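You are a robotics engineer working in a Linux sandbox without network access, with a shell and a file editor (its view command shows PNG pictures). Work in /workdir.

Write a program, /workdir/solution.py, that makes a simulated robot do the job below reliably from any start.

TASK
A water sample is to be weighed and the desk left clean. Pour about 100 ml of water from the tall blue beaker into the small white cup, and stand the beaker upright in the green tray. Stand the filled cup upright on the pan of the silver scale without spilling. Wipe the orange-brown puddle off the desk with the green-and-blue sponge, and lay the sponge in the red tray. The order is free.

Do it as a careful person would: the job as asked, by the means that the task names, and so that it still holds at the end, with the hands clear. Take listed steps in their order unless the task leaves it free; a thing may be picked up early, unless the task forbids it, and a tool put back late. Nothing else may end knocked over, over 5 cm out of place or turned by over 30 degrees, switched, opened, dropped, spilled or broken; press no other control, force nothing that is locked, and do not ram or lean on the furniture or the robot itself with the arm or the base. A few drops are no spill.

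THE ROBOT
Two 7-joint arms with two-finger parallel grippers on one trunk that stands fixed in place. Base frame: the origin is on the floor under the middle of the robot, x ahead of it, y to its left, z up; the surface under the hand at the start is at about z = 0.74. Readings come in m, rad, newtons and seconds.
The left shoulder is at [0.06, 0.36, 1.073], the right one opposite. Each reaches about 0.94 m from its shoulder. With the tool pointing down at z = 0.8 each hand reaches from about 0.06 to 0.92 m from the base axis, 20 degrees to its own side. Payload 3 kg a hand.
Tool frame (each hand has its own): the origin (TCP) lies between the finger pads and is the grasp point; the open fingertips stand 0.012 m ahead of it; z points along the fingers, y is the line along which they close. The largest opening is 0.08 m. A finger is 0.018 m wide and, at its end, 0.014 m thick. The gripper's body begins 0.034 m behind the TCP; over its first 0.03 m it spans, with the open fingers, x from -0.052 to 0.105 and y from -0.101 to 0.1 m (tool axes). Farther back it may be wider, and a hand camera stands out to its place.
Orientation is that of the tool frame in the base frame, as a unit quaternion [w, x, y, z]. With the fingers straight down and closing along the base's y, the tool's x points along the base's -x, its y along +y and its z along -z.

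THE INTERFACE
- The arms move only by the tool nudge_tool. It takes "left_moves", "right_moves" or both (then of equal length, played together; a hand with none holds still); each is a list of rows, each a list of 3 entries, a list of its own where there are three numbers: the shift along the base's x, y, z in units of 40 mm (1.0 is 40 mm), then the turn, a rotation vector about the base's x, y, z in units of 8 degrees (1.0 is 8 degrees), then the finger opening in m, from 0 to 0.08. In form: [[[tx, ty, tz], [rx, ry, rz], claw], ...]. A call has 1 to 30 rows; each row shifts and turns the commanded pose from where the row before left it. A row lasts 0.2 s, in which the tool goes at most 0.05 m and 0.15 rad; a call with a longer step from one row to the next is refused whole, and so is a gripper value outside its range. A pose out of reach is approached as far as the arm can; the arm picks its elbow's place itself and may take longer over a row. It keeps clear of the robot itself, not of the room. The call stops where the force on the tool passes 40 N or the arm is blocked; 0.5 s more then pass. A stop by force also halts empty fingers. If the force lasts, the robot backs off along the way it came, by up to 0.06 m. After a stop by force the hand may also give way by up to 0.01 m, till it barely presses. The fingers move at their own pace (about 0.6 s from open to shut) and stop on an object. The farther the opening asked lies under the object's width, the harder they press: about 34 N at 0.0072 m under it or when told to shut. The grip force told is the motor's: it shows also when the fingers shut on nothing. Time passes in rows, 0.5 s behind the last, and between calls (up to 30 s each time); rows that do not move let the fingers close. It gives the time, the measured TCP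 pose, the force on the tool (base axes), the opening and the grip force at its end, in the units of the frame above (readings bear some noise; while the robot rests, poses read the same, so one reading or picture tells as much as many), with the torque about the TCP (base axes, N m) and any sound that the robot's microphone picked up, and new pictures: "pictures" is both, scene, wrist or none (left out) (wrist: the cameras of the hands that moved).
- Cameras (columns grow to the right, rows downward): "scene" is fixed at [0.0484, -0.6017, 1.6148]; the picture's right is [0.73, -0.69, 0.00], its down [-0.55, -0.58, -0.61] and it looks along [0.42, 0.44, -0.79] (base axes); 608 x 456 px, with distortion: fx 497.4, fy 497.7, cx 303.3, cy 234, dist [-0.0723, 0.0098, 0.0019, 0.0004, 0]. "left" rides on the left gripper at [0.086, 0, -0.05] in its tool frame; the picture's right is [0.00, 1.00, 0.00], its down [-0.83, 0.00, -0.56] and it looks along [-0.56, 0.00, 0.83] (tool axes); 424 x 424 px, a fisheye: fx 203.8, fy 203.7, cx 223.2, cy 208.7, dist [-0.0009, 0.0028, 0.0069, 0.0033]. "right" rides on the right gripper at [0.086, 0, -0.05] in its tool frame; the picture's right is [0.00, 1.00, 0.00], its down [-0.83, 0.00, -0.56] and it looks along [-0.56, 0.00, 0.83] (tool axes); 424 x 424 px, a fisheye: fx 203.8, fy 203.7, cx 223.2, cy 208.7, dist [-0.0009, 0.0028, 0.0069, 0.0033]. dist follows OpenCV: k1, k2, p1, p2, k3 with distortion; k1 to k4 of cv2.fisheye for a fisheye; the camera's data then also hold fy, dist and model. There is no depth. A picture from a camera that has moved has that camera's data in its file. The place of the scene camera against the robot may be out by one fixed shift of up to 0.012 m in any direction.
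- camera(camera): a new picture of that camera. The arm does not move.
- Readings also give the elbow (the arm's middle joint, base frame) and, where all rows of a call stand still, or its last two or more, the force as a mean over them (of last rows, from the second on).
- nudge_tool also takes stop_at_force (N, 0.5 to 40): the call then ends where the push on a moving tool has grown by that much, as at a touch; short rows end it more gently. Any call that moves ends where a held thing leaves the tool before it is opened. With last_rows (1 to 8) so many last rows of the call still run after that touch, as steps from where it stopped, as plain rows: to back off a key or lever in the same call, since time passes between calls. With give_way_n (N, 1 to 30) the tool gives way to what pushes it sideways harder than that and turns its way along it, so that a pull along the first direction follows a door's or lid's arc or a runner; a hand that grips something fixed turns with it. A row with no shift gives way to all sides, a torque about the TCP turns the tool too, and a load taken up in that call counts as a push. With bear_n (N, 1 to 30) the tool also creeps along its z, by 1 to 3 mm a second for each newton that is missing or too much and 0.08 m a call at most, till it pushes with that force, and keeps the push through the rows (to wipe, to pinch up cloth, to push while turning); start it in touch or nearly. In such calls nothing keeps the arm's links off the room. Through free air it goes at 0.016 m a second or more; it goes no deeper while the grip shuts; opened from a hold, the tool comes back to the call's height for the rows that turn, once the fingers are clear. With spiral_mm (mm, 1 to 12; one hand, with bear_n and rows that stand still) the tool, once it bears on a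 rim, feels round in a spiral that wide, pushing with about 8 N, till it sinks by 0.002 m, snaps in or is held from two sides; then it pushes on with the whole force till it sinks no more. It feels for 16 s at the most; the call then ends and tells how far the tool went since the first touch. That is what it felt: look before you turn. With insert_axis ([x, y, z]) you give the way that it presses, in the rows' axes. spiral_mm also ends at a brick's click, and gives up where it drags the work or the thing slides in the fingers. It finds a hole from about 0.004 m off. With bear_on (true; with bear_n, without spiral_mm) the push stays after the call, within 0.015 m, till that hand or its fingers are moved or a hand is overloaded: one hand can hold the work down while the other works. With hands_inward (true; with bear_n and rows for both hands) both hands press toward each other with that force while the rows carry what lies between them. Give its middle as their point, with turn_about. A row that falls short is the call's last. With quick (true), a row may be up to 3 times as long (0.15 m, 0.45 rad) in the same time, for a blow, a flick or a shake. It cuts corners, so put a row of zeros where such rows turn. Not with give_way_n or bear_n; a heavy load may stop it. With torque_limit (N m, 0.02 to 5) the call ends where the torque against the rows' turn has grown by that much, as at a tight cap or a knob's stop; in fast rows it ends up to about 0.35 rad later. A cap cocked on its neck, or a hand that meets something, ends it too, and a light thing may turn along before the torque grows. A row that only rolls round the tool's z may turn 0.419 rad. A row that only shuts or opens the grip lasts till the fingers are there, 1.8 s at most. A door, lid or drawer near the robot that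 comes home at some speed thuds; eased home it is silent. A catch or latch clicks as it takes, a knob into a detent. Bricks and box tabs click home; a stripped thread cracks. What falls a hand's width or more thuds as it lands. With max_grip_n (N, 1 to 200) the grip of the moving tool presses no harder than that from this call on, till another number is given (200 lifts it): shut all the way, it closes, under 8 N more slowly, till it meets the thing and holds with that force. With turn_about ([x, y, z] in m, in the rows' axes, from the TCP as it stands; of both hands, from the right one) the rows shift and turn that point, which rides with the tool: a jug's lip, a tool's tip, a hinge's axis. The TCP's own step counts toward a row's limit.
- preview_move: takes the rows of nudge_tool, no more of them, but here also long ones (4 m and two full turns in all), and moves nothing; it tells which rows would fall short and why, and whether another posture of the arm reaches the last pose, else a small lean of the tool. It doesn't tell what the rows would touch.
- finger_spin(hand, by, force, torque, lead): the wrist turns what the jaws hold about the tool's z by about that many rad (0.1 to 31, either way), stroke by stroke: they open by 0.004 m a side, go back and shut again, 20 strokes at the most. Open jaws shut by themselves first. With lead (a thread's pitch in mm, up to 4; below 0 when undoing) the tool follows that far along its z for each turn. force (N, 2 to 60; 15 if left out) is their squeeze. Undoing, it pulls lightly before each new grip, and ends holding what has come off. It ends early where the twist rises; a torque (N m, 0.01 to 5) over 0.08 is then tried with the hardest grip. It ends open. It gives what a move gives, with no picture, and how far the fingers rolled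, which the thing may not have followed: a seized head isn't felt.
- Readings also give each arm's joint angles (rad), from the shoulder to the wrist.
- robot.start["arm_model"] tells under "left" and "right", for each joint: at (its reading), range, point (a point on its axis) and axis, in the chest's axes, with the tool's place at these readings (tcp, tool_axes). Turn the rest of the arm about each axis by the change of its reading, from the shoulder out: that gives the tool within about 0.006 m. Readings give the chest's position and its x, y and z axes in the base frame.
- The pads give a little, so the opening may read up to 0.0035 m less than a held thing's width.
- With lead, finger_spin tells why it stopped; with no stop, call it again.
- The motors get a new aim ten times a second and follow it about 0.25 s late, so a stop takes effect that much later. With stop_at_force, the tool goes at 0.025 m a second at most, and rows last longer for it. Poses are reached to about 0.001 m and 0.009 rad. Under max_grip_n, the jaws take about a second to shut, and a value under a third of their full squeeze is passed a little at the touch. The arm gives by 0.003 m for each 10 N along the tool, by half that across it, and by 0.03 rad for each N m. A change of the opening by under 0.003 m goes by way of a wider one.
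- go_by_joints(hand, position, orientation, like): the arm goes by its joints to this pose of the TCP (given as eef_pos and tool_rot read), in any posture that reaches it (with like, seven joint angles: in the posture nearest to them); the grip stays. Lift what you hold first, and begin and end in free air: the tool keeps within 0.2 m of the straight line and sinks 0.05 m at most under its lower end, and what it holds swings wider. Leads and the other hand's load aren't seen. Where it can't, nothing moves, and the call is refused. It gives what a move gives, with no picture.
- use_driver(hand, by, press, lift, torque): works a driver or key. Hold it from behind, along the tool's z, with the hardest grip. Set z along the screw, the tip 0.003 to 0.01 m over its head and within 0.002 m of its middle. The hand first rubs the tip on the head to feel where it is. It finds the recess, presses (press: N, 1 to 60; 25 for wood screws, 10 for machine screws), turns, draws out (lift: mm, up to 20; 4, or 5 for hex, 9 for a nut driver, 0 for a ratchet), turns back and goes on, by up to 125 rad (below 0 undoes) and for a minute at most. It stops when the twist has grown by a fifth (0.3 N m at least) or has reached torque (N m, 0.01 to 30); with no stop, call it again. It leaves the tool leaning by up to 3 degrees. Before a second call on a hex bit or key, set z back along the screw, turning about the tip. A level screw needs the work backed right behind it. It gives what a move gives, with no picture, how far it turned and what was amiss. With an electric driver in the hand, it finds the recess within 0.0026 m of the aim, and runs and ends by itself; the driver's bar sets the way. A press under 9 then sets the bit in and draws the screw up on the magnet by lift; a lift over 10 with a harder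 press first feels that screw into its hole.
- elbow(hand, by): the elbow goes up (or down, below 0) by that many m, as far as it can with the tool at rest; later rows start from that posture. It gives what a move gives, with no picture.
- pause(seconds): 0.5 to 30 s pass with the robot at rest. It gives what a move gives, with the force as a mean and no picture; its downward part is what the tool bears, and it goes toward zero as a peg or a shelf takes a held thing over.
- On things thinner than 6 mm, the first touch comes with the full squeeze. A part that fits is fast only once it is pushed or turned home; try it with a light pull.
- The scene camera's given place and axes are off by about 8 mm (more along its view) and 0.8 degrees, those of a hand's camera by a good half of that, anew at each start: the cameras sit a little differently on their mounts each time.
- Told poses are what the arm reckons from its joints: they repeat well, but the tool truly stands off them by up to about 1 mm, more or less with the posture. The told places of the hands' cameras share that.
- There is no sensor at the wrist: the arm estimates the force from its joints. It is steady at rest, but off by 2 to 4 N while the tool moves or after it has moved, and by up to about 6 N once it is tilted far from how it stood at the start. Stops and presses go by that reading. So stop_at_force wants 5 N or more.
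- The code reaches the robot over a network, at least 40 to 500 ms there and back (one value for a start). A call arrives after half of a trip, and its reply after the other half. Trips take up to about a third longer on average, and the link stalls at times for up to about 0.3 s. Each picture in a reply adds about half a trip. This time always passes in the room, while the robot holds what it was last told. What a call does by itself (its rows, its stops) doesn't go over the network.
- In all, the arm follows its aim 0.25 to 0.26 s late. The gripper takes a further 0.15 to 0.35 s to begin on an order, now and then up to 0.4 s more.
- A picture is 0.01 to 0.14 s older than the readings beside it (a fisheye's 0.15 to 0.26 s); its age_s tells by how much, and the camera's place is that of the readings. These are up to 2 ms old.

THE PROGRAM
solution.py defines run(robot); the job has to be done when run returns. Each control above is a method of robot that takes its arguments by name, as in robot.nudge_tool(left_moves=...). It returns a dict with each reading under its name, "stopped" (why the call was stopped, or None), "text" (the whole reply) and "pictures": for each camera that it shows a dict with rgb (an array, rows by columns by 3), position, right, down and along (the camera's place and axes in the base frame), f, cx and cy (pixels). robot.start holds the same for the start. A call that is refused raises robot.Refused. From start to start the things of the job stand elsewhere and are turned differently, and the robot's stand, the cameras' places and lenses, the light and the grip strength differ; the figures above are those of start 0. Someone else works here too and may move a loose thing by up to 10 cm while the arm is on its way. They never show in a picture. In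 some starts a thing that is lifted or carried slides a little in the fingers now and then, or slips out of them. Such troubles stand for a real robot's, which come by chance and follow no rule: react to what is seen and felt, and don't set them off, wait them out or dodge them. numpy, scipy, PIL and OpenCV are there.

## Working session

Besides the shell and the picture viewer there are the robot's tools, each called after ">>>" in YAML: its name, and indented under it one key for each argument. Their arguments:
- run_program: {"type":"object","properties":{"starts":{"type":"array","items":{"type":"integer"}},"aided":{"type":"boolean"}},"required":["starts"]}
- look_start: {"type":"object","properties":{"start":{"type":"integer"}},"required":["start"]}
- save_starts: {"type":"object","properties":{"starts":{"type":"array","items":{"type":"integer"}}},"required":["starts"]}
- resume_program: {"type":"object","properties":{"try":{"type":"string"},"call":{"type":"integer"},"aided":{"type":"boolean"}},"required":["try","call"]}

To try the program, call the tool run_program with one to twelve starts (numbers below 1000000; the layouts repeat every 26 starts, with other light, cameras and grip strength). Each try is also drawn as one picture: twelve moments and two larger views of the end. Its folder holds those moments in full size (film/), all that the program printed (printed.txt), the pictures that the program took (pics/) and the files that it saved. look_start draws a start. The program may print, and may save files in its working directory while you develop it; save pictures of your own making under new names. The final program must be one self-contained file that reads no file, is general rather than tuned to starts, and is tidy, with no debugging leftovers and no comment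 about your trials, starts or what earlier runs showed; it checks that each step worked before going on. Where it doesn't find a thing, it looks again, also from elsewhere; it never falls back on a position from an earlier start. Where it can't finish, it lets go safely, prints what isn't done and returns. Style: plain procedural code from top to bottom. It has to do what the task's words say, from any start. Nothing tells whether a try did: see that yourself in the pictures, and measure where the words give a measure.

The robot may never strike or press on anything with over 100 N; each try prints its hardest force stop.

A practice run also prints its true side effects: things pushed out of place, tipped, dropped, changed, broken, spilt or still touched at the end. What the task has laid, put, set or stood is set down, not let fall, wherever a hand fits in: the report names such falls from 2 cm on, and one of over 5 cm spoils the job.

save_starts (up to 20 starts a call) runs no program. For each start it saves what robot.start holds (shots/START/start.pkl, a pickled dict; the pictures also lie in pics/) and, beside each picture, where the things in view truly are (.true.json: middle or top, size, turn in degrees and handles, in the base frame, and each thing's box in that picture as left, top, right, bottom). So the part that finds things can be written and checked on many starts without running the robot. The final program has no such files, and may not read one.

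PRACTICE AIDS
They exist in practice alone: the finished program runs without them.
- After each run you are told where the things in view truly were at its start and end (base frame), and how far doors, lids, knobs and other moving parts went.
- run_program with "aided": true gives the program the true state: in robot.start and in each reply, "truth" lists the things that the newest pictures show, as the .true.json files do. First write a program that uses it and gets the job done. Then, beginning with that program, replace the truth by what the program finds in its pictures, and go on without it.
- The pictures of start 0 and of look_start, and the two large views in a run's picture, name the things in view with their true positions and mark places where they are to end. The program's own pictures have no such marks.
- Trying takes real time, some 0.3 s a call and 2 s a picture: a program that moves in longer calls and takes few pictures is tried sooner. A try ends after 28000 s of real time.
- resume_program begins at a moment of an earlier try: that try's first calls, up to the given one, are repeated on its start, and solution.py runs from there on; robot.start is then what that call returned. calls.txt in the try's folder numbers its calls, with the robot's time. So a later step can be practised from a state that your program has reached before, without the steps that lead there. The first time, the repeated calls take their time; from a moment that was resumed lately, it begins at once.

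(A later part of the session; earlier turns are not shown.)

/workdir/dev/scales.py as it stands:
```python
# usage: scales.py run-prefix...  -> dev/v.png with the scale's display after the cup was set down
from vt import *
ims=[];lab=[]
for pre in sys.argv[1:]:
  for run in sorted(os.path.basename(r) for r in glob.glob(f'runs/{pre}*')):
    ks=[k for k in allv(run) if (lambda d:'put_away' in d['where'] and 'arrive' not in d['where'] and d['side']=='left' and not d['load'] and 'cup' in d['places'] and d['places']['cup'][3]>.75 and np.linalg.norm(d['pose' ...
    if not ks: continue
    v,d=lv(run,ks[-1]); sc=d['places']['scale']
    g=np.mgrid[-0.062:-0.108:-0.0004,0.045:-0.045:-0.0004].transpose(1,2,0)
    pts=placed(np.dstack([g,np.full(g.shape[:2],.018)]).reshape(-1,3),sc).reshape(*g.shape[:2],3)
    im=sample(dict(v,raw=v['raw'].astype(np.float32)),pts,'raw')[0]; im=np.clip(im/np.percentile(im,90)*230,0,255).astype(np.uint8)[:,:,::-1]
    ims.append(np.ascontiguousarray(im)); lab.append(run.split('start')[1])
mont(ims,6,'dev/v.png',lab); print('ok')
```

```bash
cd /workdir; export PYTHONPATH=dev:$PYTHONPATH; python dev/scales.py 050; for d in runs/050*; do echo -n "== ${d#*start} "; grep -E "NOT SEEN|moved \{'|!! T|SLID|TIP|ML |unreach|missing \['|wet drops|tip>tip cup" $d/log.txt | sed -E 's/pose \[[^]]*\]//; s/moved \{\}//; s/pour_sample>//' | cut -c1-130 | tr '\n' '|' | sed 's/  */ /g'; echo; done; tail -22 runs/050_start132/log.txt | cut -c1-200
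```

```text
ok
== 131  ML v9 beaker 155| TIP 111 82.3| t84 v12 tip>tip cup SEEN err [0.1 1.5] | ML v13 cup 99| ML v13 beaker 59| ML v21 cup 101| t175 v22 wet drops []|
== 132  ML v9 beaker 155| TIP 123 82.3| t79 v11 tip>tip cup SEEN err [-0.7 0.1] | ML v12 cup 97| ML v12 beaker 62| ML v20 cup 97| t162 v21 wet drops [(16, [0.583, 0.129])]| t196 SLID sponge wipe_desk>wipe>move [-2.2 -2.2 0.3] tilt None top 28 lean 0 w 0.0239| t200 SLID sponge wipe_desk>wipe>move [-4.6 2.9 6.6] tilt None top 23 lean 0 w 0.0237| t203 SLID sponge wipe_desk>wipe>move [-0.5 -2.6 -3.6] tilt None top 31 lean 0 w 0.0237| t250 v26 stow>put_away sponge SEEN err [ 1.3 -0.2] moved {'sponge': [6.0, 6.0]}|
== 133  ML v9 beaker 155| TIP 161 82.3| t77 v11 tip>tip cup SEEN err [-0.5 0.5] | ML v13 cup 99| ML v13 beaker 57| ML v21 cup 99| t165 v22 wet drops [(32, [0.408, 0.166])]|
== 134  ML v9 beaker 154| TIP 124 82.3| t68 v11 tip>tip cup SEEN err [-0.3 0.3] | ML v12 cup 99| ML v12 beaker 60| ML v20 cup 101| t144 v21 wet drops [(18, [0.505, -0.013])]|
== 135  ML v9 beaker 154| TIP 118 82.3| t68 v11 tip>tip cup SEEN err [0.8 0.1] | ML v12 cup 99| ML v12 beaker 57| ML v20 cup 98| t149 v21 wet drops [(10, [0.38, 0.042])]|
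== 136  ML v9 beaker 157| TIP 116 82.3| t63 v11 tip>tip cup SEEN err [0.6 0.6] | ML v12 cup 99| ML v12 beaker 62| ML v20 cup 98| t138 v21 wet drops []|
== 137  ML v9 beaker 155| TIP 118 82.3| t68 v11 tip>tip cup SEEN err [-0.6 -1.2] | ML v12 cup 101| ML v12 beaker 59| ML v20 cup 98| t148 v21 wet drops []|
== 138  ML v9 beaker 156| TIP 156 82.3| t70 v12 tip>tip cup SEEN err [-0.9 -0.8] | ML v13 cup 99| ML v13 beaker 58| ML v21 cup 95| t144 v22 wet drops []|
== 139  ML v9 beaker 157| TIP 114 82.3| t68 v11 tip>tip cup SEEN err [-0.1 0.5] | ML v12 cup 89| ML v12 beaker 64| TIP 114 83.5| t83 v13 tip>tip cup SEEN err [-0.1 0.1] | ML v14 cup 105| ML v14 beaker 50| t99 SLID beaker stow>put_away>arrive>travel>carry>move [-20.5 0.5 39.4] tilt 2 top -811 lean 0 w 0.0632| ML v22 cup 105| t164 v23 wet drops []|
== 140  ML v9 beaker 156| TIP 91 82.3| t68 v11 tip>tip cup SEEN err [1.1 0.4] | ML v12 cup 107| ML v12 beaker 57| ML v20 cup 102| t150 v21 wet drops [(6, [0.606, -0.136])]|
== 141  ML v9 beaker 157| TIP 116 82.3| t63 v11 tip>tip cup SEEN err [ 0.2 -0.4] | ML v12 cup 98| ML v12 beaker 62| ML v20 cup 101| t140 v21 wet drops []|
== 313  ML v9 beaker 155| TIP 111 82.3| t66 v12 tip>tip cup SEEN err [0.2 1. ] | ML v13 cup 102| ML v13 beaker 56| ML v21 cup 99| t138 v22 wet drops []|
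  t171 v23 wipe_desk>pick_up sponge SEEN err [-2.3  1.1] pose [0.331, 0.374, 0.8, -57.695, -23.868] moved {}
  t180 HOLD sponge wipe_desk>pick_up>move [-5.9 -0.1  7.2] tilt None top 26 lean 0 w 0.0244
  t189 wipe_desk>wipe>touch_down {'stop_at_force': 5} stop=stopped in row 15 (left hand): z=0.7714 F=[2.4, -2.8, 2.6] w=0.0235 
  t191 wipe_desk>wipe>touch_down {'stop_at_force': 7} stop=stopped in row 4 (left hand):  z=0.7677 F=[3.0, -3.3, 4.2] w=0.0235 
  t192 wipe_desk>wipe>touch_down {'stop_at_force': 9} stop=stopped in row 5 (left hand):  z=0.7636 F=[3.1, -3.0, 6.3] w=0.0237 
  t196 SLID sponge wipe_desk>wipe>move [-2.2 -2.2  0.3] tilt None top 28 lean 0 w 0.0239
  t196 wipe_desk>wipe>move {'bear_n': 6} stop=None z=0.7622 F=[-0.5, -2.7, 4.9] w=0.0239 
  t200 SLID sponge wipe_desk>wipe>move [-4.6  2.9  6.6] tilt None top 23 lean 0 w 0.0237
  t200 wipe_desk>wipe>move {'bear_n': 6} stop=None z=0.7649 F=[6.6, 2.8, 8.2] w=0.0237 
  t203 SLID sponge wipe_desk>wipe>move [-0.5 -2.6 -3.6] tilt None top 31 lean 0 w 0.0237
  t203 wipe_desk>wipe>move {'bear_n': 6} stop=None z=0.7569 F=[-0.2, -2.0, 4.9] w=0.0237 
  t207 wipe_desk>wipe>move {'bear_n': 6} stop=None z=0.7612 F=[7.7, 2.2, 7.7] w=0.0235 
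  t211 wipe_desk>wipe>move {'bear_n': 6} stop=None z=0.7557 F=[-0.6, -3.3, 3.7] w=0.017 
  t216 v24 wet orange []
  t227 wipe_desk>wipe>touch_down {'stop_at_force': 5} stop=stopped in row 20 (left hand): z=0.7566 F=[0.1, 0.3, 2.3] w=0.0164 
  t229 wipe_desk>wipe>move {'bear_n': 6} stop=None z=0.7553 F=[-0.7, 5.6, 7.2] w=0.0166 
  t231 wipe_desk>wipe>move {'bear_n': 6} stop=None z=0.7547 F=[1.6, -6.3, 5.9] w=0.0149 
  t236 v25 stow>put_away>arrive red tray SEEN err [ 0.4 -0.8] pose [0.784, 0.073, 0.808, -186.318, -23.81] moved {}
  t244 stow>put_away>set_down>touch_down {'stop_at_force': 5} stop=stopped in row 19 (left hand): z=0.7596 F=[-0.3, 0.3, 3.1] w=0.0151 
  t250 v26 stow>put_away sponge SEEN err [ 1.3 -0.2] pose [0.784, 0.072, 0.91, -186.655, -23.694] moved {'sponge': [6.0, 6.0]}
  t295 survey missing [] {'monitor': [0.798, -0.306], 'green tray': [0.462, -0.449], 'red tray': [0.787, 0.034], 'scale': [0.679, 0.27], 'beaker': [0.463, -0.446], 'cup': [0.702, 0.273], 'sponge': [0.
!! Done.
```

View /workdir/dev/v.png

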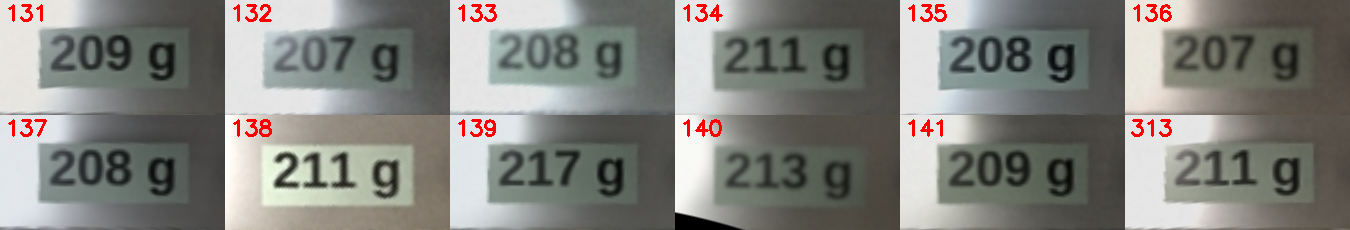

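```bash
cd /workdir; ls; ls dev src; cat dev/build.sh; wc -l src/*.py; cat src/p1_head.py
```

```text
__pycache__
dev
pics
runs
shots
solution.py
src
start0
dev:
ba.py
base.py
blind.py
build.sh
cam.py
e1.py
e2.py
e3.py
e4.py
e5.py
e6.py
e7.py
e8.py
e9.py
ed.py
final.py
final_a.py
hook.py
lay.py
lint.py
m0.png
m1.png
m2.png
mk.sh
mont.py
old042
pourexp.py
probe.py
pv.py
scales.py
shift.py
show.py
slip.py
slip2.py
sol_dev_018.py
sv.py
t.py
t1.py
tab.py
v.png
vol.py
vt.py
x0right.npy

src:
p1_head.py
p2_vision.py
p3_motion.py
p4_job.py
p5_steps.py
cd /workdir; cat src/p1_head.py src/p2_vision.py src/p3_motion.py src/p4_job.py src/p5_steps.py > dev/final.py
if [ "$1" = final ]; then cp dev/final.py solution.py; else cat dev/final.py dev/hook.py $1 > solution.py; fi
python -m py_compile solution.py && wc -l solution.py
  180 src/p1_head.py
  273 src/p2_vision.py
  327 src/p3_motion.py
  200 src/p4_job.py
  272 src/p5_steps.py
 1252 total
"""Pour a water sample, stand it on the scale, and wipe the desk.

The right hand pours and puts the beaker away; the left hand carries the cup
and works the sponge. Things are found by fitting their known shapes to the
pictures of the hand cameras. Lengths are in metres, angles in radians.
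"""
from types import SimpleNamespace

import cv2
import numpy as np
from scipy.optimize import minimize
from scipy.spatial.transform import Rotation

DEG = np.pi / 180
DESK = 0.74

# A shape is a list of convex parts. A part is a rectangle (middle x, middle y,
# half length, half width) widened by a radius that is given at several heights.
TRAY = [((0, 0, 0.088, 0.053), [(0, 0.010), (0.025, 0.012)])]
SHAPES = {
    'beaker': [((0, 0, 0, 0), [(0, 0.024), (0.12, 0.0325)])],
    'cup': [((0, 0, 0, 0), [(0, 0.027), (0.078, 0.0355)])],
    'sponge': [((0, 0, 0.041, 0.026), [(0, 0.004), (0.032, 0.004)])],
    'green tray': TRAY,
    'red tray': TRAY,
    'scale': [((0, 0, 0.095, 0.07), [(0, 0.015), (0.018, 0.015)])],
    'monitor': [((0, 0, 0.07, 0.104), [(0, 0.003), (0.01, 0.003)]),
                ((-0.02, 0, 0.018, 0.027), [(0.01, 0.003), (0.24, 0.003)]),
                ((0.013, 0, 0.02, 0.257), [(0.05, 0.003), (0.384, 0.003)])],
}

# How a thing is recognised: the turns to try, and its parts with the map that shows each.
HALF_TURN = np.arange(-90, 90, 10) * DEG
LOOKS = {
    'monitor': (np.arange(-20, 21, 10) * DEG,
                [('black', SHAPES['monitor'][0]),
                 ('black', ((0.018, 0, 0.01, 0.254), [(0.115, 0.003), (0.055, 0.003)]))]),
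    'green tray': (HALF_TURN, [('green', TRAY[0])]),
    'red tray': (HALF_TURN, [('red', TRAY[0])]),
    'scale': (np.arange(-180, 180, 6) * DEG,
              [('edges', ((0, 0, 0.092, 0.067), [(0.018, 0.017)])),
               ('mint', ((-0.085, 0, 0.011, 0.029), [(0.018, 0.001)]))]),
    'beaker': ([0], [('blue', SHAPES['beaker'][0])]),
    'cup': ([0], [('cream', ((0, 0, 0, 0), [(0.077, 0.0353)]))]),
    'sponge': (HALF_TURN, [('green', ((0, 0, 0.041, 0.026), [(0.025, 0.004), (0.032, 0.004)]))]),
}
GOOD_FIT = {'monitor': 0.3, 'green tray': 0.5, 'red tray': 0.5, 'scale': 0.5,
            'beaker': 0.55, 'cup': 0.56, 'sponge': 0.6}

# The desk as a grid of cells.
CELL = 0.004
GRID = np.mgrid[0.24:0.96:CELL, -0.7:0.6:CELL].transpose(1, 2, 0)

# In tool axes: the pad of an open finger, and a whole finger measured from its inner face.
PAD = np.array([[9.8, 48.2, 8.8], [9.8, 48.2, -5.7], [-8.2, 48, -5.2], [-8.2, 40, -5.2],
                [5.3, 40, 12.1], [-3.7, 40, 11.8], [-7.7, 40, 6.8]]) / 1000
FINGER = np.array([[x, y, z] for x in (-0.011, 0.011)
                   for y, z in ((0, 0.012), (0.014, 0.01), (0, -0.008),
                                (0.014, -0.034), (0.032, -0.02), (0.032, -0.034))])

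# In tool axes: balls (x, y, z, radius) that cover the gripper, its camera and the wrist.
BODY = np.array([(x, y, z, 0.012) for z in (-0.046, -0.092) for x in (-0.022, 0.022)
                 for y in np.linspace(-0.09, 0.09, 7)]
                + [(x, 0, -0.052, 0.018) for x in (-0.034, 0.05)] + [(0.086, 0, -0.055, 0.024)]
                + [(0.045, y, -0.125, 0.03) for y in (-0.045, 0.045)]
                + [(0, 0, z, 0.055) for z in (-0.13, -0.17, -0.21, -0.25)])
WRIST_BACK, WRIST_ASIDE = 0.207, 0.088

# A tool pose is (x, y, z, yaw, lean). At yaw 0 the camera is on the robot's side;
# a positive lean lowers the camera's side.
DOWN = np.diag([-1.0, 1.0, -1.0])
UP = np.array([0, 0, 1.0, 0, 0])
OPEN = 0.08
TRAVEL_HEIGHT = DESK + 0.16
# The height of a load over the bare desk, and where it crosses a rim.
SKIM_LIFT, CARRY_LIFT = 0.01, 0.046

# How each thing is held (opening, newtons, leans in degrees), and where it is to end.
HELD_WIDTH = {'beaker': (0.055, 0.068), 'cup': (0.058, 0.074), 'sponge': (0.012, 0.062)}
GRIP_FORCE = {'beaker': 200, 'cup': 12, 'sponge': 19}
GRASP_LEANS = {'beaker': [-35], 'cup': [0, -15, 15, -30], 'sponge': [0, 10, -12, 18, -24, -32]}
GOALS = {'beaker': 'green tray', 'cup': 'scale', 'sponge': 'red tray'}
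# The height at which a thing stands on each support, and the pan's offset from the scale's middle.
FLOORS = {'green tray': 0.004, 'red tray': 0.004, 'scale': 0.018}
PAN_AHEAD = 0.018

# Where the hands look over the desk from: x, y, height, lean in degrees.
SURVEY = {'left': [(0.40, 0.30, 0.34, 0), (0.46, 0.28, 0.28, -30), (0.45, 0.04, 0.28, -5)],
          'right': [(0.40, -0.36, 0.34, 0), (0.43, -0.40, 0.28, -35), (0.45, -0.14, 0.28, -5)]}
SURVEY_SHIFTS = [(0, 0, 0), (-0.02, -0.06, -0.04), (-0.01, 0.06, 0.03)]

SAMPLE_ML = 100
# A beaker with FULL_ML in it loses nothing at DRY_TILT degrees and gives the sample at POUR_TILT.
FULL_ML, DRY_TILT, POUR_TILT, MOST_TILT, ML_PER_DEGREE = 155, 44, 82.3, 90, 4.7
# The inner radius of each vessel by height, and how water in it differs in tint from its wall.
INSIDES = {'beaker': [(0.004, 0.0224), (0.12, 0.0299)], 'cup': [(0.005, 0.0225), (0.03, 0.0287), (0.078, 0.033)]}
WATER_TINT = {'beaker': 0.2, 'cup': -0.06}
# By tilt in degrees: how far the beaker's lip is short of the cup's middle, and over its rim.
LIP_PATH = np.array([(0, 0.07, 0.088), (20, 0.036, 0.072), (30, 0.02, 0.066), (40, 0.012, 0.055), (50, 0.012, 0.043),
                     (60, 0.012, 0.035), (70, 0.012, 0.028), (82, 0.012, 0.022), (92, 0.012, 0.022)])


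class Trouble(Exception):
    """A step did not go as planned."""


# ---------------------------------------------------------------- geometry

def about_z(angle):
    return Rotation.from_rotvec([0, 0, angle]).as_matrix()


def ring(radius, count=24):
    angles = np.arange(count) * 2 * np.pi / count
    return radius * np.c_[np.cos(angles), np.sin(angles), np.zeros(count)]


def part_points(part):
    """Points whose hull is the part, in the axes of the thing."""
    (x, y, length, width), profile = part
    unit = ring(1.0, 32) @ about_z(np.pi / 32)
    return np.vstack([unit * radius + np.sign(unit) * [length, width, 0] + [x, y, height]
                      for height, radius in profile])


def placed(points, place):
    """Points of a thing that stands at place = (x, y, yaw, height of its foot)."""
    return np.asarray(points) @ about_z(place[2]).T + [place[0], place[1], place[3]]


def beside(part, x, y):
    """Signed distance from the footprint of a part, in the axes of the thing."""
    (mid_x, mid_y, length, width), profile = part
    u, v = np.abs(x - mid_x) - length, np.abs(y - mid_y) - width
    return (np.hypot(np.maximum(u, 0), np.maximum(v, 0)) + np.minimum(np.maximum(u, v), 0)
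            - profile[-1][1])


def own_axes(points, place):
    """The x and y of base-frame points in the axes of a thing."""
    x, y = points[..., 0] - place[0], points[..., 1] - place[1]
    cos, sin = np.cos(place[2]), np.sin(place[2])
    return x * cos + y * sin, y * cos - x * sin


def room_at(places, points, but=None):
    """The distance from points to the nearest footprint."""
    return np.min([beside(part, *own_axes(points, place))
                   for name, place in places.items() if name != but for part in SHAPES[name]], 0)


def height_of(name):
    return SHAPES[name][0][1][-1][0]


def support_at(places, point):
    """The tray or scale under a point, if any."""
    for name in FLOORS:
        if name in places and beside(SHAPES[name][0], *own_axes(np.asarray(point), places[name])) < 0:
            return name
    return None


def floor_at(places, point):
    return DESK + FLOORS.get(support_at(places, point), 0)


def rotation_of(poses):
    """The tool's axes at one pose or at many."""
    return Rotation.from_euler('ZY', np.asarray(poses)[..., 3:] * [1, -1]).as_matrix() @ DOWN


def between(keys, step, turn):
    """Evenly spaced poses from the first key pose (left out) through the others."""
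    poses = []
    for start, end in zip(keys, keys[1:]):
        change = end - start
        count = int(np.ceil(max(np.linalg.norm(change[:3]) / step, np.linalg.norm(change[3:]) / turn, 1e-6)))
        poses += [start + change * (i + 1) / count for i in range(count)]
    return np.array(poses)
```

```bash
cd /workdir; cat src/p5_steps.py
```

```text
# ---------------------------------------------------------------- pouring

def pour_poses(hand, cup, yaw, tilts):
    """Poses that tip the beaker toward the camera's side by tilts (degrees), its lip over the cup."""
    lip = hand.foot + [-SHAPES['beaker'][0][1][-1][1], 0, height_of('beaker')]
    poses = []
    for tilt in tilts:
        short, over = [np.interp(tilt, LIP_PATH[:, 0], LIP_PATH[:, i]) for i in (1, 2)]
        aim = [cup[0], cup[1], cup[-1] + height_of('cup')] + about_z(yaw) @ [short, 0, over]
        position = aim - rotation_of([0, 0, 0, yaw, tilt * DEG]) @ DOWN @ lip
        poses.append([*position, yaw, hand.upright + tilt * DEG])
    return np.array(poses)


def pour_options(job, hand, cup):
    options = []
    for yaw in yaws_at(hand, cup, 5):
        keys = pour_poses(hand, cup, yaw, [0, 20, 40, 60, 75, MOST_TILT - 2])
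        sideways = np.cos(twist_of(hand, keys[0]) - hand.sign * 45 * DEG) ** 2
        options.append(option(job, hand, keys, 2 * sideways, target='cup'))
    return options


def ease_of_pouring(job, cup):
    loaded = holding(job.right, 'beaker', GRASP_LEANS['beaker'][0] * DEG)
    return min(cost for cost, _ in pour_options(job, loaded, cup))


def make_room_to_pour(job):
    """Move the cup with the left hand if the right one cannot well pour into it where it stands."""
    if ease_of_pouring(job, job.places['cup']) < 6 and job.cup_misses < 2:
        return
    pick_up(job, job.left, 'cup')
    spots = sorted(free_spots(job, 'cup'), key=lambda spot: np.linalg.norm(spot[:2] - [0.5, -0.03]))
    put_on_desk(job, job.left, [spot for spot in spots[:20] if ease_of_pouring(job, spot) < 5][:4])
    if not observe(job, job.left, 'cup'):
        search(job, job.left, 'cup')
    park(job, job.left)


def beaker_ml(job, hand):
    """The water in the upright beaker, by the newest picture of the hand that holds it."""
    pose = pose_of(job, hand)
    return water_ml(hand.own_view, 'beaker', pose[:3] + about_z(pose[3]) @ hand.foot)


def poured_ml(job, hand, view, default):
    """The sample by the level in the cup, unless the beaker has lost much more than that."""
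    in_cup, left = water_ml(view, 'cup', job.places['cup'][[0, 1, 3]]), beaker_ml(job, hand)
    lost = default if left is None else min(job.full_ml, FULL_ML) - left
    return max(lost, default) if in_cup is None else max(in_cup, lost - 15)


def bring_to_cup(job, hand):
    """Bring the upright beaker next to the cup; return the yaw for pouring and a view of the cup."""
    job.cup_misses += 1
    keys, view = arrive(job, hand, 'cup', lambda: pour_options(job, hand, job.places['cup']), 0.012)
    job.cup_misses = 0
    return keys[0, 3], view


def tip(job, hand, yaw, tilt):
    """Tip the beaker that far and back, in one go so that it does not dribble; tell whether it was done."""
    expected = job.places['cup']
    move(job, hand, *pour_poses(hand, expected, yaw, [0, 20, 30, DRY_TILT]))
    seen = observe(job, hand, 'cup')
    if not seen or np.linalg.norm((job.places['cup'] - expected)[:2]) > 0.008 or has_slid(job, hand):
        move(job, hand, *pour_poses(hand, expected, yaw, [30, 20, 0]))
        return False
    tilts = [*np.arange(tilt, DRY_TILT + 1, -3)[::-1], *np.arange(tilt - 7.5, 30, -7.5), 30]
    job.tipped, job.drip = True, expected[:2] + about_z(yaw)[:2, 0] * 0.08
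    play(job, hand, pour_poses(hand, job.places['cup'], yaw, tilts))
    move(job, hand, *pour_poses(hand, job.places['cup'], yaw, [20, 0]))
    return True


def pour_sample(job):
    """Pour, measure, and top up if the sample is short."""
    hand = job.right
    make_room_to_pour(job)
    pick_up(job, hand, 'beaker')
    look(job, hand)
    job.full_ml = job.full_ml or beaker_ml(job, hand) or FULL_ML
    tilt = POUR_TILT - max(job.full_ml - 1.08 * FULL_ML, 0) / ML_PER_DEGREE
    went_all_the_way = False
    for _ in range(5):
        yaw, view = bring_to_cup(job, hand)
        sample_ml = poured_ml(job, hand, view, SAMPLE_ML * went_all_the_way) if job.tipped else 0
        if sample_ml > 0.9 * SAMPLE_ML:
            job.poured = True
            return
        if has_slid(job, hand):
            raise Trouble('the beaker is not held well enough for pouring')
        if went_all_the_way:
            tilt = min(tilt + (SAMPLE_ML - sample_ml) / ML_PER_DEGREE - 1, MOST_TILT)
        went_all_the_way = tip(job, hand, yaw, tilt)
    raise Trouble('the cup has not got its sample')


# ---------------------------------------------------------------- wiping

def strokes_over(job, hand, cells, yaw, margin):
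    """Strokes over a wet patch and back, lane by lane, that keep a margin from things; and the share they miss."""
    across, along = own_axes(cells, (0, 0, yaw))
    spread = max(np.ptp(across) / 2 + margin - 0.045, 0)
    lanes = (across.min() + across.max()) / 2 + np.linspace(-spread, spread, 1 + int(np.ceil(spread / 0.035)))
    line = np.arange(along.min() - 0.04, along.max() + 0.044, 0.005)
    strokes, missed = [], np.ones(len(cells), bool)
    for lane in lanes:
        poses = np.array([standing_pose(hand, about_z(yaw) @ [lane, y, DESK], yaw) for y in line])
        free = np.flatnonzero((clearance(job, hand, poses) > margin) & (poses[:, 0] > 0.31))
        if len(free) > 5:
            strokes += list(poses[free[[-1, 0, -1] if len(strokes) % 2 else [0, -1, 0]]])
            missed &= (np.abs(across - lane) > 0.042) | (along < line[free[0]] - 0.02) | (along > line[free[-1]] + 0.02)
    return strokes, missed.mean()


def wipe_options(job, hand, cells):
    options = []
    for yaw in yaws_at(hand, cells.mean(0)):
        for margin, price in ((0.02, 0), (0.007, 3)):
            strokes, missed = strokes_over(job, hand, cells, yaw, margin)
            if missed < 0.5:
                on_the_way = cost_of(job, hand, between(strokes, 0.03, 1)).max()
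                options.append(option(job, hand, [strokes[0] + UP * CARRY_LIFT, *strokes],
                                      price + on_the_way + 300 * missed))
    return options


def wipe(job, hand, cells):
    _, first, *strokes = travel(job, hand, wipe_options(job, hand, cells), 'the wet place')
    touch_down(job, hand, first)
    for end in strokes:
        move(job, hand, end + UP * (pose_of(job, hand) - end), step=0.012, tolerance=0.025, bear_n=6)
    move(job, hand, strokes[-1] + UP * CARRY_LIFT, step=0.012)


def wet_patches(job, hand, spot, channel, distance, allowed=True):
    """Look at the desk around a spot for what is left of the puddle, or for drops of water."""
    rise(job, hand)
    travel(job, hand, viewpoints(job, hand, spot, distance), 'look at the desk')
    view = look(job, hand)
    return patches([view], channel, cells_near(spot, 0.12) & bare_desk(view, job.places) & allowed, 4)


def wipe_desk(job):
    """Wipe up the puddle, and any drops from pouring with it."""
    hand = job.left
    drops = []
    if job.drip is not None:
        drops = wet_patches(job, hand, job.drip, 'drops', 0.25, room_at(job.places, GRID) > 0.03)[:3]
    pick_up(job, hand, 'sponge')
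    for _ in range(4):
        for cells in job.puddles:
            wipe(job, hand, cells)
        job.puddles = wet_patches(job, hand, job.spill, 'orange', 0.12)
        if not job.puddles:
            break
    else:
        raise Trouble('some of the puddle is still there')
    for cells in drops:
        if ranked(wipe_options(job, hand, cells)):
            wipe(job, hand, cells)
    job.drip = None


# ---------------------------------------------------------------- the job

def stow(job, hand, name):
    """Take a thing to its goal and clear the hand away."""
    if not hand.load:
        pick_up(job, hand, name)
    view = put_away(job, hand)
    if name == 'cup':
        job.weighed_ml = water_ml(view, 'cup', job.places['cup'][[0, 1, 3]])
    park(job, hand)


def steps_of(job):
    """Each step by its words: whether it is done, whether it can be tried, its action and that action's arguments."""
    def seen(*names):
        return not any(name in job.unseen for name in names)

    def stowing(hand, name, ready=True):
        return at_goal(job, name), ready and seen(name, GOALS[name]), stow, hand, name

    found = job.spill is not None
    return {
        'pour the sample': (job.poured, seen('beaker', 'cup'), pour_sample),
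        'stand the beaker in the green tray': stowing(job.right, 'beaker'),
        'stand the filled cup on the scale': stowing(job.left, 'cup', job.poured),
        'wipe up the puddle': (found and not job.puddles, found and seen('sponge'), wipe_desk),
        'lay the sponge in the red tray': stowing(job.left, 'sponge'),
    }


def next_step(job, tries):
    """The words and the action of the first step worth a try, if any; a held thing is put away before all else."""
    held = job.left.load or job.right.load
    for words, (done, possible, *action) in steps_of(job).items():
        if not done and possible and tries[words] and (not held or action[-1] == held):
            return words, *action
    return None


def attempt(job, words, action, *arguments):
    """Do something and tell whether it worked; if not, say why."""
    try:
        action(job, *arguments)
        return True
    except (Trouble, job.robot.Refused) as trouble:
        print(f'Trying to {words}: {trouble}')
        return False


def stand_down(job, hand):
    """Stand the load on the desk; a tipped beaker first goes back the way it came."""
    *_, yaw, lean = pose_of(job, hand)
    tilt = (lean - hand.upright) / DEG
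    if hand.load == 'beaker' and tilt > 3:
        move(job, hand, *pour_poses(hand, job.places['cup'], yaw, [*np.arange(tilt, 0, -10), 0]))
    put_on_desk(job, hand, free_spots(job, hand.load))


def clear_hands(job):
    """Stand down whatever is still held, and take both hands out of the way."""
    for hand in (job.left, job.right):
        if hand.load and holds(job, hand, hand.load):
            attempt(job, f'stand the {hand.load} down', stand_down, hand)
        attempt(job, f'open the {hand.side} hand', let_go, hand)
        attempt(job, f'take the {hand.side} hand away', park, hand)


def draw_back(job, hand):
    """Bring a hand from where it starts to its resting place, by way of the desk's near edge."""
    pose = pose_of(job, hand)
    move(job, hand, [min(pose[0], 0.4), *pose[1:]])
    park(job, hand)


def new_hand(side, sign):
    """The state of a hand; upright is the lean at which its load stands, foot the way from the TCP to its base."""
    return SimpleNamespace(side=side, sign=sign, shoulder=np.array([0.06, sign * 0.36, 1.073]),
                           opening=OPEN, yaw=0.0, lens=None,
                           load=None, upright=0.0, foot=None, first_width=None, own_view=None)


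def run(robot):
    job = SimpleNamespace(robot=robot, reply=robot.start, left=new_hand('left', 1), right=new_hand('right', -1),
                          places={}, unseen=list(LOOKS), puddles=[], spill=None, drip=None,
                          full_ml=None, cup_misses=0, tipped=False, poured=False, weighed_ml=None)
    for hand in (job.left, job.right):
        attempt(job, f'draw the {hand.side} hand back', draw_back, hand)
    tries = dict.fromkeys(steps_of(job), 6)
    for _ in range(18):
        if not attempt(job, 'look over the desk', survey):
            clear_hands(job)
        elif not next_step(job, tries):
            break
        while step := next_step(job, tries):
            tries[step[0]] -= 1
            if not attempt(job, *step):
                break
        clear_hands(job)
    undone = [words for words, (done, *_) in steps_of(job).items() if not done]
    if job.poured and job.weighed_ml is not None and job.weighed_ml < 0.7 * SAMPLE_ML:
        undone.append(f'keep the sample in the cup (about {job.weighed_ml:.0f} ml are left)')
    if job.unseen:
        print('Not seen: ' + ', '.join(job.unseen))
    print('Not done: ' + '; '.join(undone) if undone else 'Done.')
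```

```bash
cd /workdir; cat src/p3_motion.py
```

```text
# ---------------------------------------------------------------- the hand and its load

def frame_of(job, hand):
    """The measured position and axes of a tool."""
    w, x, y, z = job.reply[hand.side + '_tool_rot']
    return np.array(job.reply[hand.side + '_eef_pos']), Rotation.from_quat([x, y, z, w]).as_matrix()


def pose_of(job, hand):
    position, axes = frame_of(job, hand)
    yaw = np.arctan2(-axes[0, 1], axes[1, 1])
    yaw += 2 * np.pi * np.round((hand.yaw - yaw) / (2 * np.pi))
    return np.array([*position, yaw, np.arctan2(-axes[2, 0], -axes[2, 2])])


def width_of(job, hand):
    return job.reply[hand.side + '_gripper_width']


def grip_offset(name, lean):
    """From the grasp point to the foot of an upright thing, at yaw 0: as deep as the gripper's body allows."""
    if name == 'sponge':
        return np.array([0, 0, -0.022])
    radius = SHAPES[name][0][1][-1][1]
    ahead = 0.0035 * np.sin(lean)
    depth = min(0.023, (0.0314 - (radius - abs(ahead)) * abs(np.sin(lean))) / np.cos(lean))
    return np.array([ahead, 0, depth - height_of(name)])


def holding(hand, name, lean):
    """The hand as it would be with a thing in it."""
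    return SimpleNamespace(**{**vars(hand), 'load': name, 'upright': lean, 'foot': grip_offset(name, lean)})


def standing_pose(hand, point, yaw):
    """The pose at which the load stands upright with its foot at a point."""
    return np.array([*(point - about_z(yaw) @ hand.foot), yaw, hand.upright])


def load_solids(hand):
    """The hull of what a hand holds, in tool axes."""
    if not hand.load:
        return []
    return [(part_points(SHAPES[hand.load][0]) + hand.foot) @ rotation_of([0, 0, 0, 0, hand.upright])]


def raised(job, hand):
    """The present pose, with a load at least high enough to cross a rim."""
    pose = pose_of(job, hand)
    return pose + UP * max(DESK + CARRY_LIFT - hand.foot[2] - pose[2], 0) if hand.load else pose


def holds(job, hand, name):
    least, most = HELD_WIDTH[name]
    return least < width_of(job, hand) < most and 'left the tool' not in str(job.reply['stopped'])


def has_slid(job, hand):
    """Whether a vessel was seen to have moved in the fingers, or its taper holds them farther apart."""
    aside, _, down = grip_offset(hand.load, hand.upright) - hand.foot
    return down > 0.007 or abs(aside) > 0.01 or width_of(job, hand) > hand.first_width + 0.0005


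# ---------------------------------------------------------------- planning

def clearance(job, hand, poses, target=None, below=()):
    """For each pose, the least gap between the hand with its load and the things on the desk.

    The target is left out; the things named in below may be touched by fingers and load.
    """
    axes = rotation_of(poses)
    half = (np.mean(HELD_WIDTH[hand.load]) if hand.load else OPEN) / 2
    tips = [(0, side * (half + out), z, 0.01) for side in (1, -1) for out, z in ((0.006, 0.002), (0.02, -0.022))]
    balls = np.vstack([BODY, tips, *[np.c_[solid[::2], np.zeros(len(solid[::2]))] for solid in load_solids(hand)]])
    centres = poses[:, None, :3] + balls[:, :3] @ axes.transpose(0, 2, 1)
    gaps = (centres[:, :len(BODY), 2] - BODY[:, 3]).min(1) - DESK
    for name, place in job.places.items():
        if name in (target, hand.load):
            continue
        count = len(BODY) if name in below else len(balls)
        x, y = own_axes(centres[:, :count], place)
        z = centres[:, :count, 2] - place[3]
        for part in SHAPES[name]:
            aside = beside(part, x, y)
            over = np.maximum(part[1][0][0] - z, z - part[1][-1][0])
            gap = np.hypot(np.maximum(aside, 0), np.maximum(over, 0)) + np.minimum(np.maximum(aside, over), 0)
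            gaps = np.minimum(gaps, (gap - balls[:count, 3]).min(1) - 0.006 * (name == 'monitor'))
    return gaps


def twist_of(hand, poses):
    """How far the last joint is turned from the middle of its range, roughly."""
    heading = np.arctan2(poses[..., 1] - hand.shoulder[1], poses[..., 0] - hand.shoulder[0])
    return poses[..., 3] - heading + hand.sign * 45 * DEG


def strain(hand, poses):
    """For each pose, how hard it is for the arm: 0 with ease, infinite out of reach."""
    along = rotation_of(poses)[:, :, 2]
    flange = poses[:, :3] - WRIST_BACK * along
    home = hand.shoulder - flange
    home -= along * (home * along).sum(1)[:, None]
    wrist = flange + WRIST_ASIDE * home / np.linalg.norm(home, axis=1)[:, None]
    reach = np.linalg.norm(wrist - hand.shoulder, axis=1)
    twist = np.abs(twist_of(hand, poses))
    excess = np.array([(reach - 0.64) / 0.035, (0.325 - reach) / 0.05, (twist - 115 * DEG) / (20 * DEG),
                       (0.3 - flange[:, 0]) / 0.05])
    return np.where(excess.max(0) < 2, (np.maximum(excess, 0) ** 2).sum(0), np.inf)


def cost_of(job, hand, poses, least_gap=0.004, **contact):
    """For each pose, its strain plus a price for being close to things; infinite if too close."""
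    gaps = clearance(job, hand, poses, **contact)
    return strain(hand, poses) + np.where(gaps > least_gap, (np.maximum(0.035 - gaps, 0) / 0.012) ** 2, np.inf)


def yaws_at(hand, point, step=15):
    """Yaws at even steps (degrees) over the range of the last joint."""
    return np.arange(-150, 151, step) * DEG - twist_of(hand, np.array([*point[:2], 0, 0, 0]))


def option(job, hand, keys, extra=0, **contact):
    """A way to do something, as (cost, key poses); the hand travels to the first of them."""
    keys = np.array(keys)
    turning = 0.3 * abs(keys[0, 3] - hand.yaw)
    return cost_of(job, hand, keys, **contact).max() + extra + turning, keys


def ranked(options):
    return sorted((item for item in options if np.isfinite(item[0])), key=lambda item: item[0])


def routes(job, hand, goal):
    """The best few ways to a pose, each as the key poses after the present one."""
    start = raised(job, hand)
    least_gap = min(0.004, clearance(job, hand, start[None])[0] - 0.002)
    ends = np.nan_to_num(cost_of(job, hand, np.array([start, goal]), least_gap), posinf=9)

    def priced(keys):
        poses = between([start, *keys], 0.02, 0.15)
        costs = cost_of(job, hand, poses, least_gap)
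        hoist = bool(hand.load) * (poses[:, 2].max() - max(start[2], goal[2]))
        return len(poses) + costs.sum() + 5 * max(costs.max() - ends.max(), 0) + 400 * max(hoist, 0), keys, costs.max()

    ways = [priced([goal])]
    if ways[0][2] > ends.max() + 0.5:
        dice = np.random.default_rng(0)
        for _ in range(160):
            spot = (start + goal) / 2 + dice.normal(0, 0.04 + 0.1 * dice.random(), 5) * [1, 1, 0, 0, 0]
            spot[2] = max(start[2], goal[2]) + dice.choice([0, 0, 0, 0.03, 0.11])
            shares = np.sort(np.clip(dice.uniform(-0.5, 1.5, 2), 0, 1))
            ways.append(priced([np.r_[spot[:3], start[3:] + share * (goal - start)[3:]] for share in shares] + [goal]))
    return [way[1] for way in ranked(ways)[:3]]


# ---------------------------------------------------------------- moving

def rows_through(job, hand, poses):
    """The rows that lead from the measured pose through the poses."""
    position, axes = frame_of(job, hand)
    shifts = np.diff([position, *poses[:, :3]], axis=0) / 0.04
    frames = Rotation.from_matrix([axes, *rotation_of(poses)])
    turns = (frames[1:] * frames[:-1].inv()).as_rotvec() / (8 * DEG)
    return [[shift.tolist(), turn.tolist(), hand.opening] for shift, turn in zip(shifts, turns)]


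def nudge(job, hand, rows, **settings):
    """Play rows; make sure that the load is still held, and tell why the call stopped, if it did."""
    job.reply = job.robot.nudge_tool(**{hand.side + '_moves': rows}, **settings)
    hand.yaw += sum(row[1][2] for row in rows) * 8 * DEG * (not job.reply['stopped'])
    hand.yaw = pose_of(job, hand)[3]
    if hand.load and not holds(job, hand, hand.load):
        raise Trouble(f'the {hand.load} slipped out of the {hand.side} hand')
    return job.reply['stopped']


def stay(job, hand, count=1, **settings):
    return nudge(job, hand, [[[0, 0, 0], [0, 0, 0], hand.opening]] * count, **settings)


def play(job, hand, poses, tolerance=0.007, **settings):
    """Move through closely spaced poses, all the way."""
    for first in range(0, len(poses), 30):
        chunk = poses[first:first + 30]
        stopped = nudge(job, hand, rows_through(job, hand, chunk), **settings)
        miss = np.abs(pose_of(job, hand) - chunk[-1])
        if stopped or np.linalg.norm(miss[:3]) > tolerance or np.linalg.norm(miss[3:]) > 0.03:
            raise Trouble(f'the {hand.side} hand did not arrive: {stopped or "it fell short"}')


def move(job, hand, *keys, step=None, **settings):
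    """Move in straight lines, more gently with a load."""
    usual, turn = (0.018, 0.08) if hand.load in INSIDES else (0.036, 0.11)
    play(job, hand, between([pose_of(job, hand), *keys], step or usual, turn), **settings)


def set_fingers(job, hand, opening, **settings):
    hand.opening = opening
    stay(job, hand, 3, **settings)


def rise(job, hand):
    """Draw an empty hand straight up over all loose things, and let it open wide."""
    pose = pose_of(job, hand)
    if not hand.load and pose[2] < TRAVEL_HEIGHT - 0.002:
        move(job, hand, pose + UP * (TRAVEL_HEIGHT + 0.01 - pose[2]), step=0.02)
    if not hand.load:
        hand.opening = OPEN


def touch_down(job, hand, pose):
    """Lower the load until it touches, at about the height of a pose."""
    move(job, hand, pose + UP * max(pose_of(job, hand)[2] - pose[2], 0.012))
    for force in (5, 7, 9):
        rows = rows_through(job, hand, between([pose_of(job, hand), pose - UP * 0.012], 0.003, 0.05))
        nudge(job, hand, rows[:30], stop_at_force=force)
        if pose_of(job, hand)[2] < pose[2] + 0.003:
            return


def let_go(job, hand):
    """Open the fingers, only a little if they have lost their load, and note the load as standing below them."""
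    name, hand.load = hand.load, None
    if name:
        pose = pose_of(job, hand)
        foot = pose[:3] + about_z(pose[3]) @ hand.foot
        job.places[name] = np.array([foot[0], foot[1], pose[3], floor_at(job.places, foot)])
    width = width_of(job, hand)
    set_fingers(job, hand, width + 0.012 if width < 0.012 else OPEN)


def set_down(job, hand, pose):
    touch_down(job, hand, pose)
    let_go(job, hand)
    rise(job, hand)


# ---------------------------------------------------------------- taking pictures

def snapshot(job, hand):
    stay(job, hand, pictures='wrist')
    return job.reply['pictures'][hand.side], *frame_of(job, hand)


def seat_vessel(hand, position, axes):
    """Note from its rim how a vessel sits in the fingers, in which it may have slid."""
    frame = axes @ rotation_of([0, 0, 0, 0, hand.upright]).T
    rim = part_points(SHAPES[hand.load][0])[32:]
    channel = LOOKS[hand.load][1][0][0]

    def fit(foot, widths=(3, 8)):
        return contrast(hand.own_view, position + (rim + foot) @ frame.T, channel, widths)[0]

    aside = 24 if hand.load == 'beaker' else 0
    slides = np.mgrid[-aside:aside + 1:4, 0:1, -32:1:4].reshape(3, -1).T / 1000
    guess = max(grip_offset(hand.load, hand.upright) + slides, key=fit)
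    foot = climb(lambda foot: fit(foot, (1, 2)), climb(fit, guess, 0.003), 0.001)
    if fit(foot) > 0.5 and np.linalg.norm((foot - guess)[:2]) < 0.01:
        hand.foot = foot


def look(job, hand):
    """A view of the desk past the hand and its load."""
    picture, position, axes = snapshot(job, hand)
    view = develop(picture['rgb'], hand.lens, position, axes, width_of(job, hand), load_solids(hand))
    if hand.load in INSIDES:
        hand.own_view = dict(view, free=np.ones_like(view['free']))
        seat_vessel(hand, position, axes)
    return view


# ---------------------------------------------------------------- travelling

def reachable(job, hand, keys):
    rows = rows_through(job, hand, between([pose_of(job, hand), *keys], 9, 1.0))
    return 'would fall short' not in job.robot.preview_move(**{hand.side + '_moves': rows[:30]})['text']


def check_grip(job, hand):
    """Stand a vessel down for a new grasp if it has slid and the desk below is free."""
    if not has_slid(job, hand):
        return
    look(job, hand)
    name, pose = hand.load, pose_of(job, hand)
    pose[2] = DESK - hand.foot[2]
    if clearance(job, hand, pose[None])[0] > 0.002:
        set_down(job, hand, pose)
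        raise Trouble(f'the {name} slid in the {hand.side} hand')


def carry(job, hand, way):
    """Take a vessel along a way: close over the desk as far as that is free, and higher only if it is well held."""
    check_grip(job, hand)
    start = raised(job, hand)
    high = np.array([start, *between([start, *way], 0.018, 0.08)])
    low = high + np.outer(DESK + SKIM_LIFT - hand.foot[2] - high[:, 2], UP)
    free = np.argmin([*np.isfinite(cost_of(job, hand, low, 0.02)), False])
    if free > 3:
        move(job, hand, *low[:free])
        check_grip(job, hand)
        high = high[free - 1:]
    if len(high) > 2:
        move(job, hand, high[0])
        look(job, hand)
        check_grip(job, hand)
    move(job, hand, *high)


def travel(job, hand, options, purpose):
    """Go to the first pose of the cheapest option that the arm can follow; return its poses."""
    for _, keys in ranked(options)[:12]:
        for way in routes(job, hand, keys[0]):
            if reachable(job, hand, [*way, *keys[1:]]):
                if hand.load in INSIDES:
                    carry(job, hand, way)
                else:
                    move(job, hand, raised(job, hand), *way)
                return keys
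    raise Trouble(f'the {hand.side} hand has no clear way to {purpose}')


def park(job, hand):
    """Take an empty hand up and out of the way."""
    rise(job, hand)
    travel(job, hand, [(0, np.array([[0.37, hand.sign * 0.48, DESK + 0.38, 0, 0]]))], 'its resting place')
```

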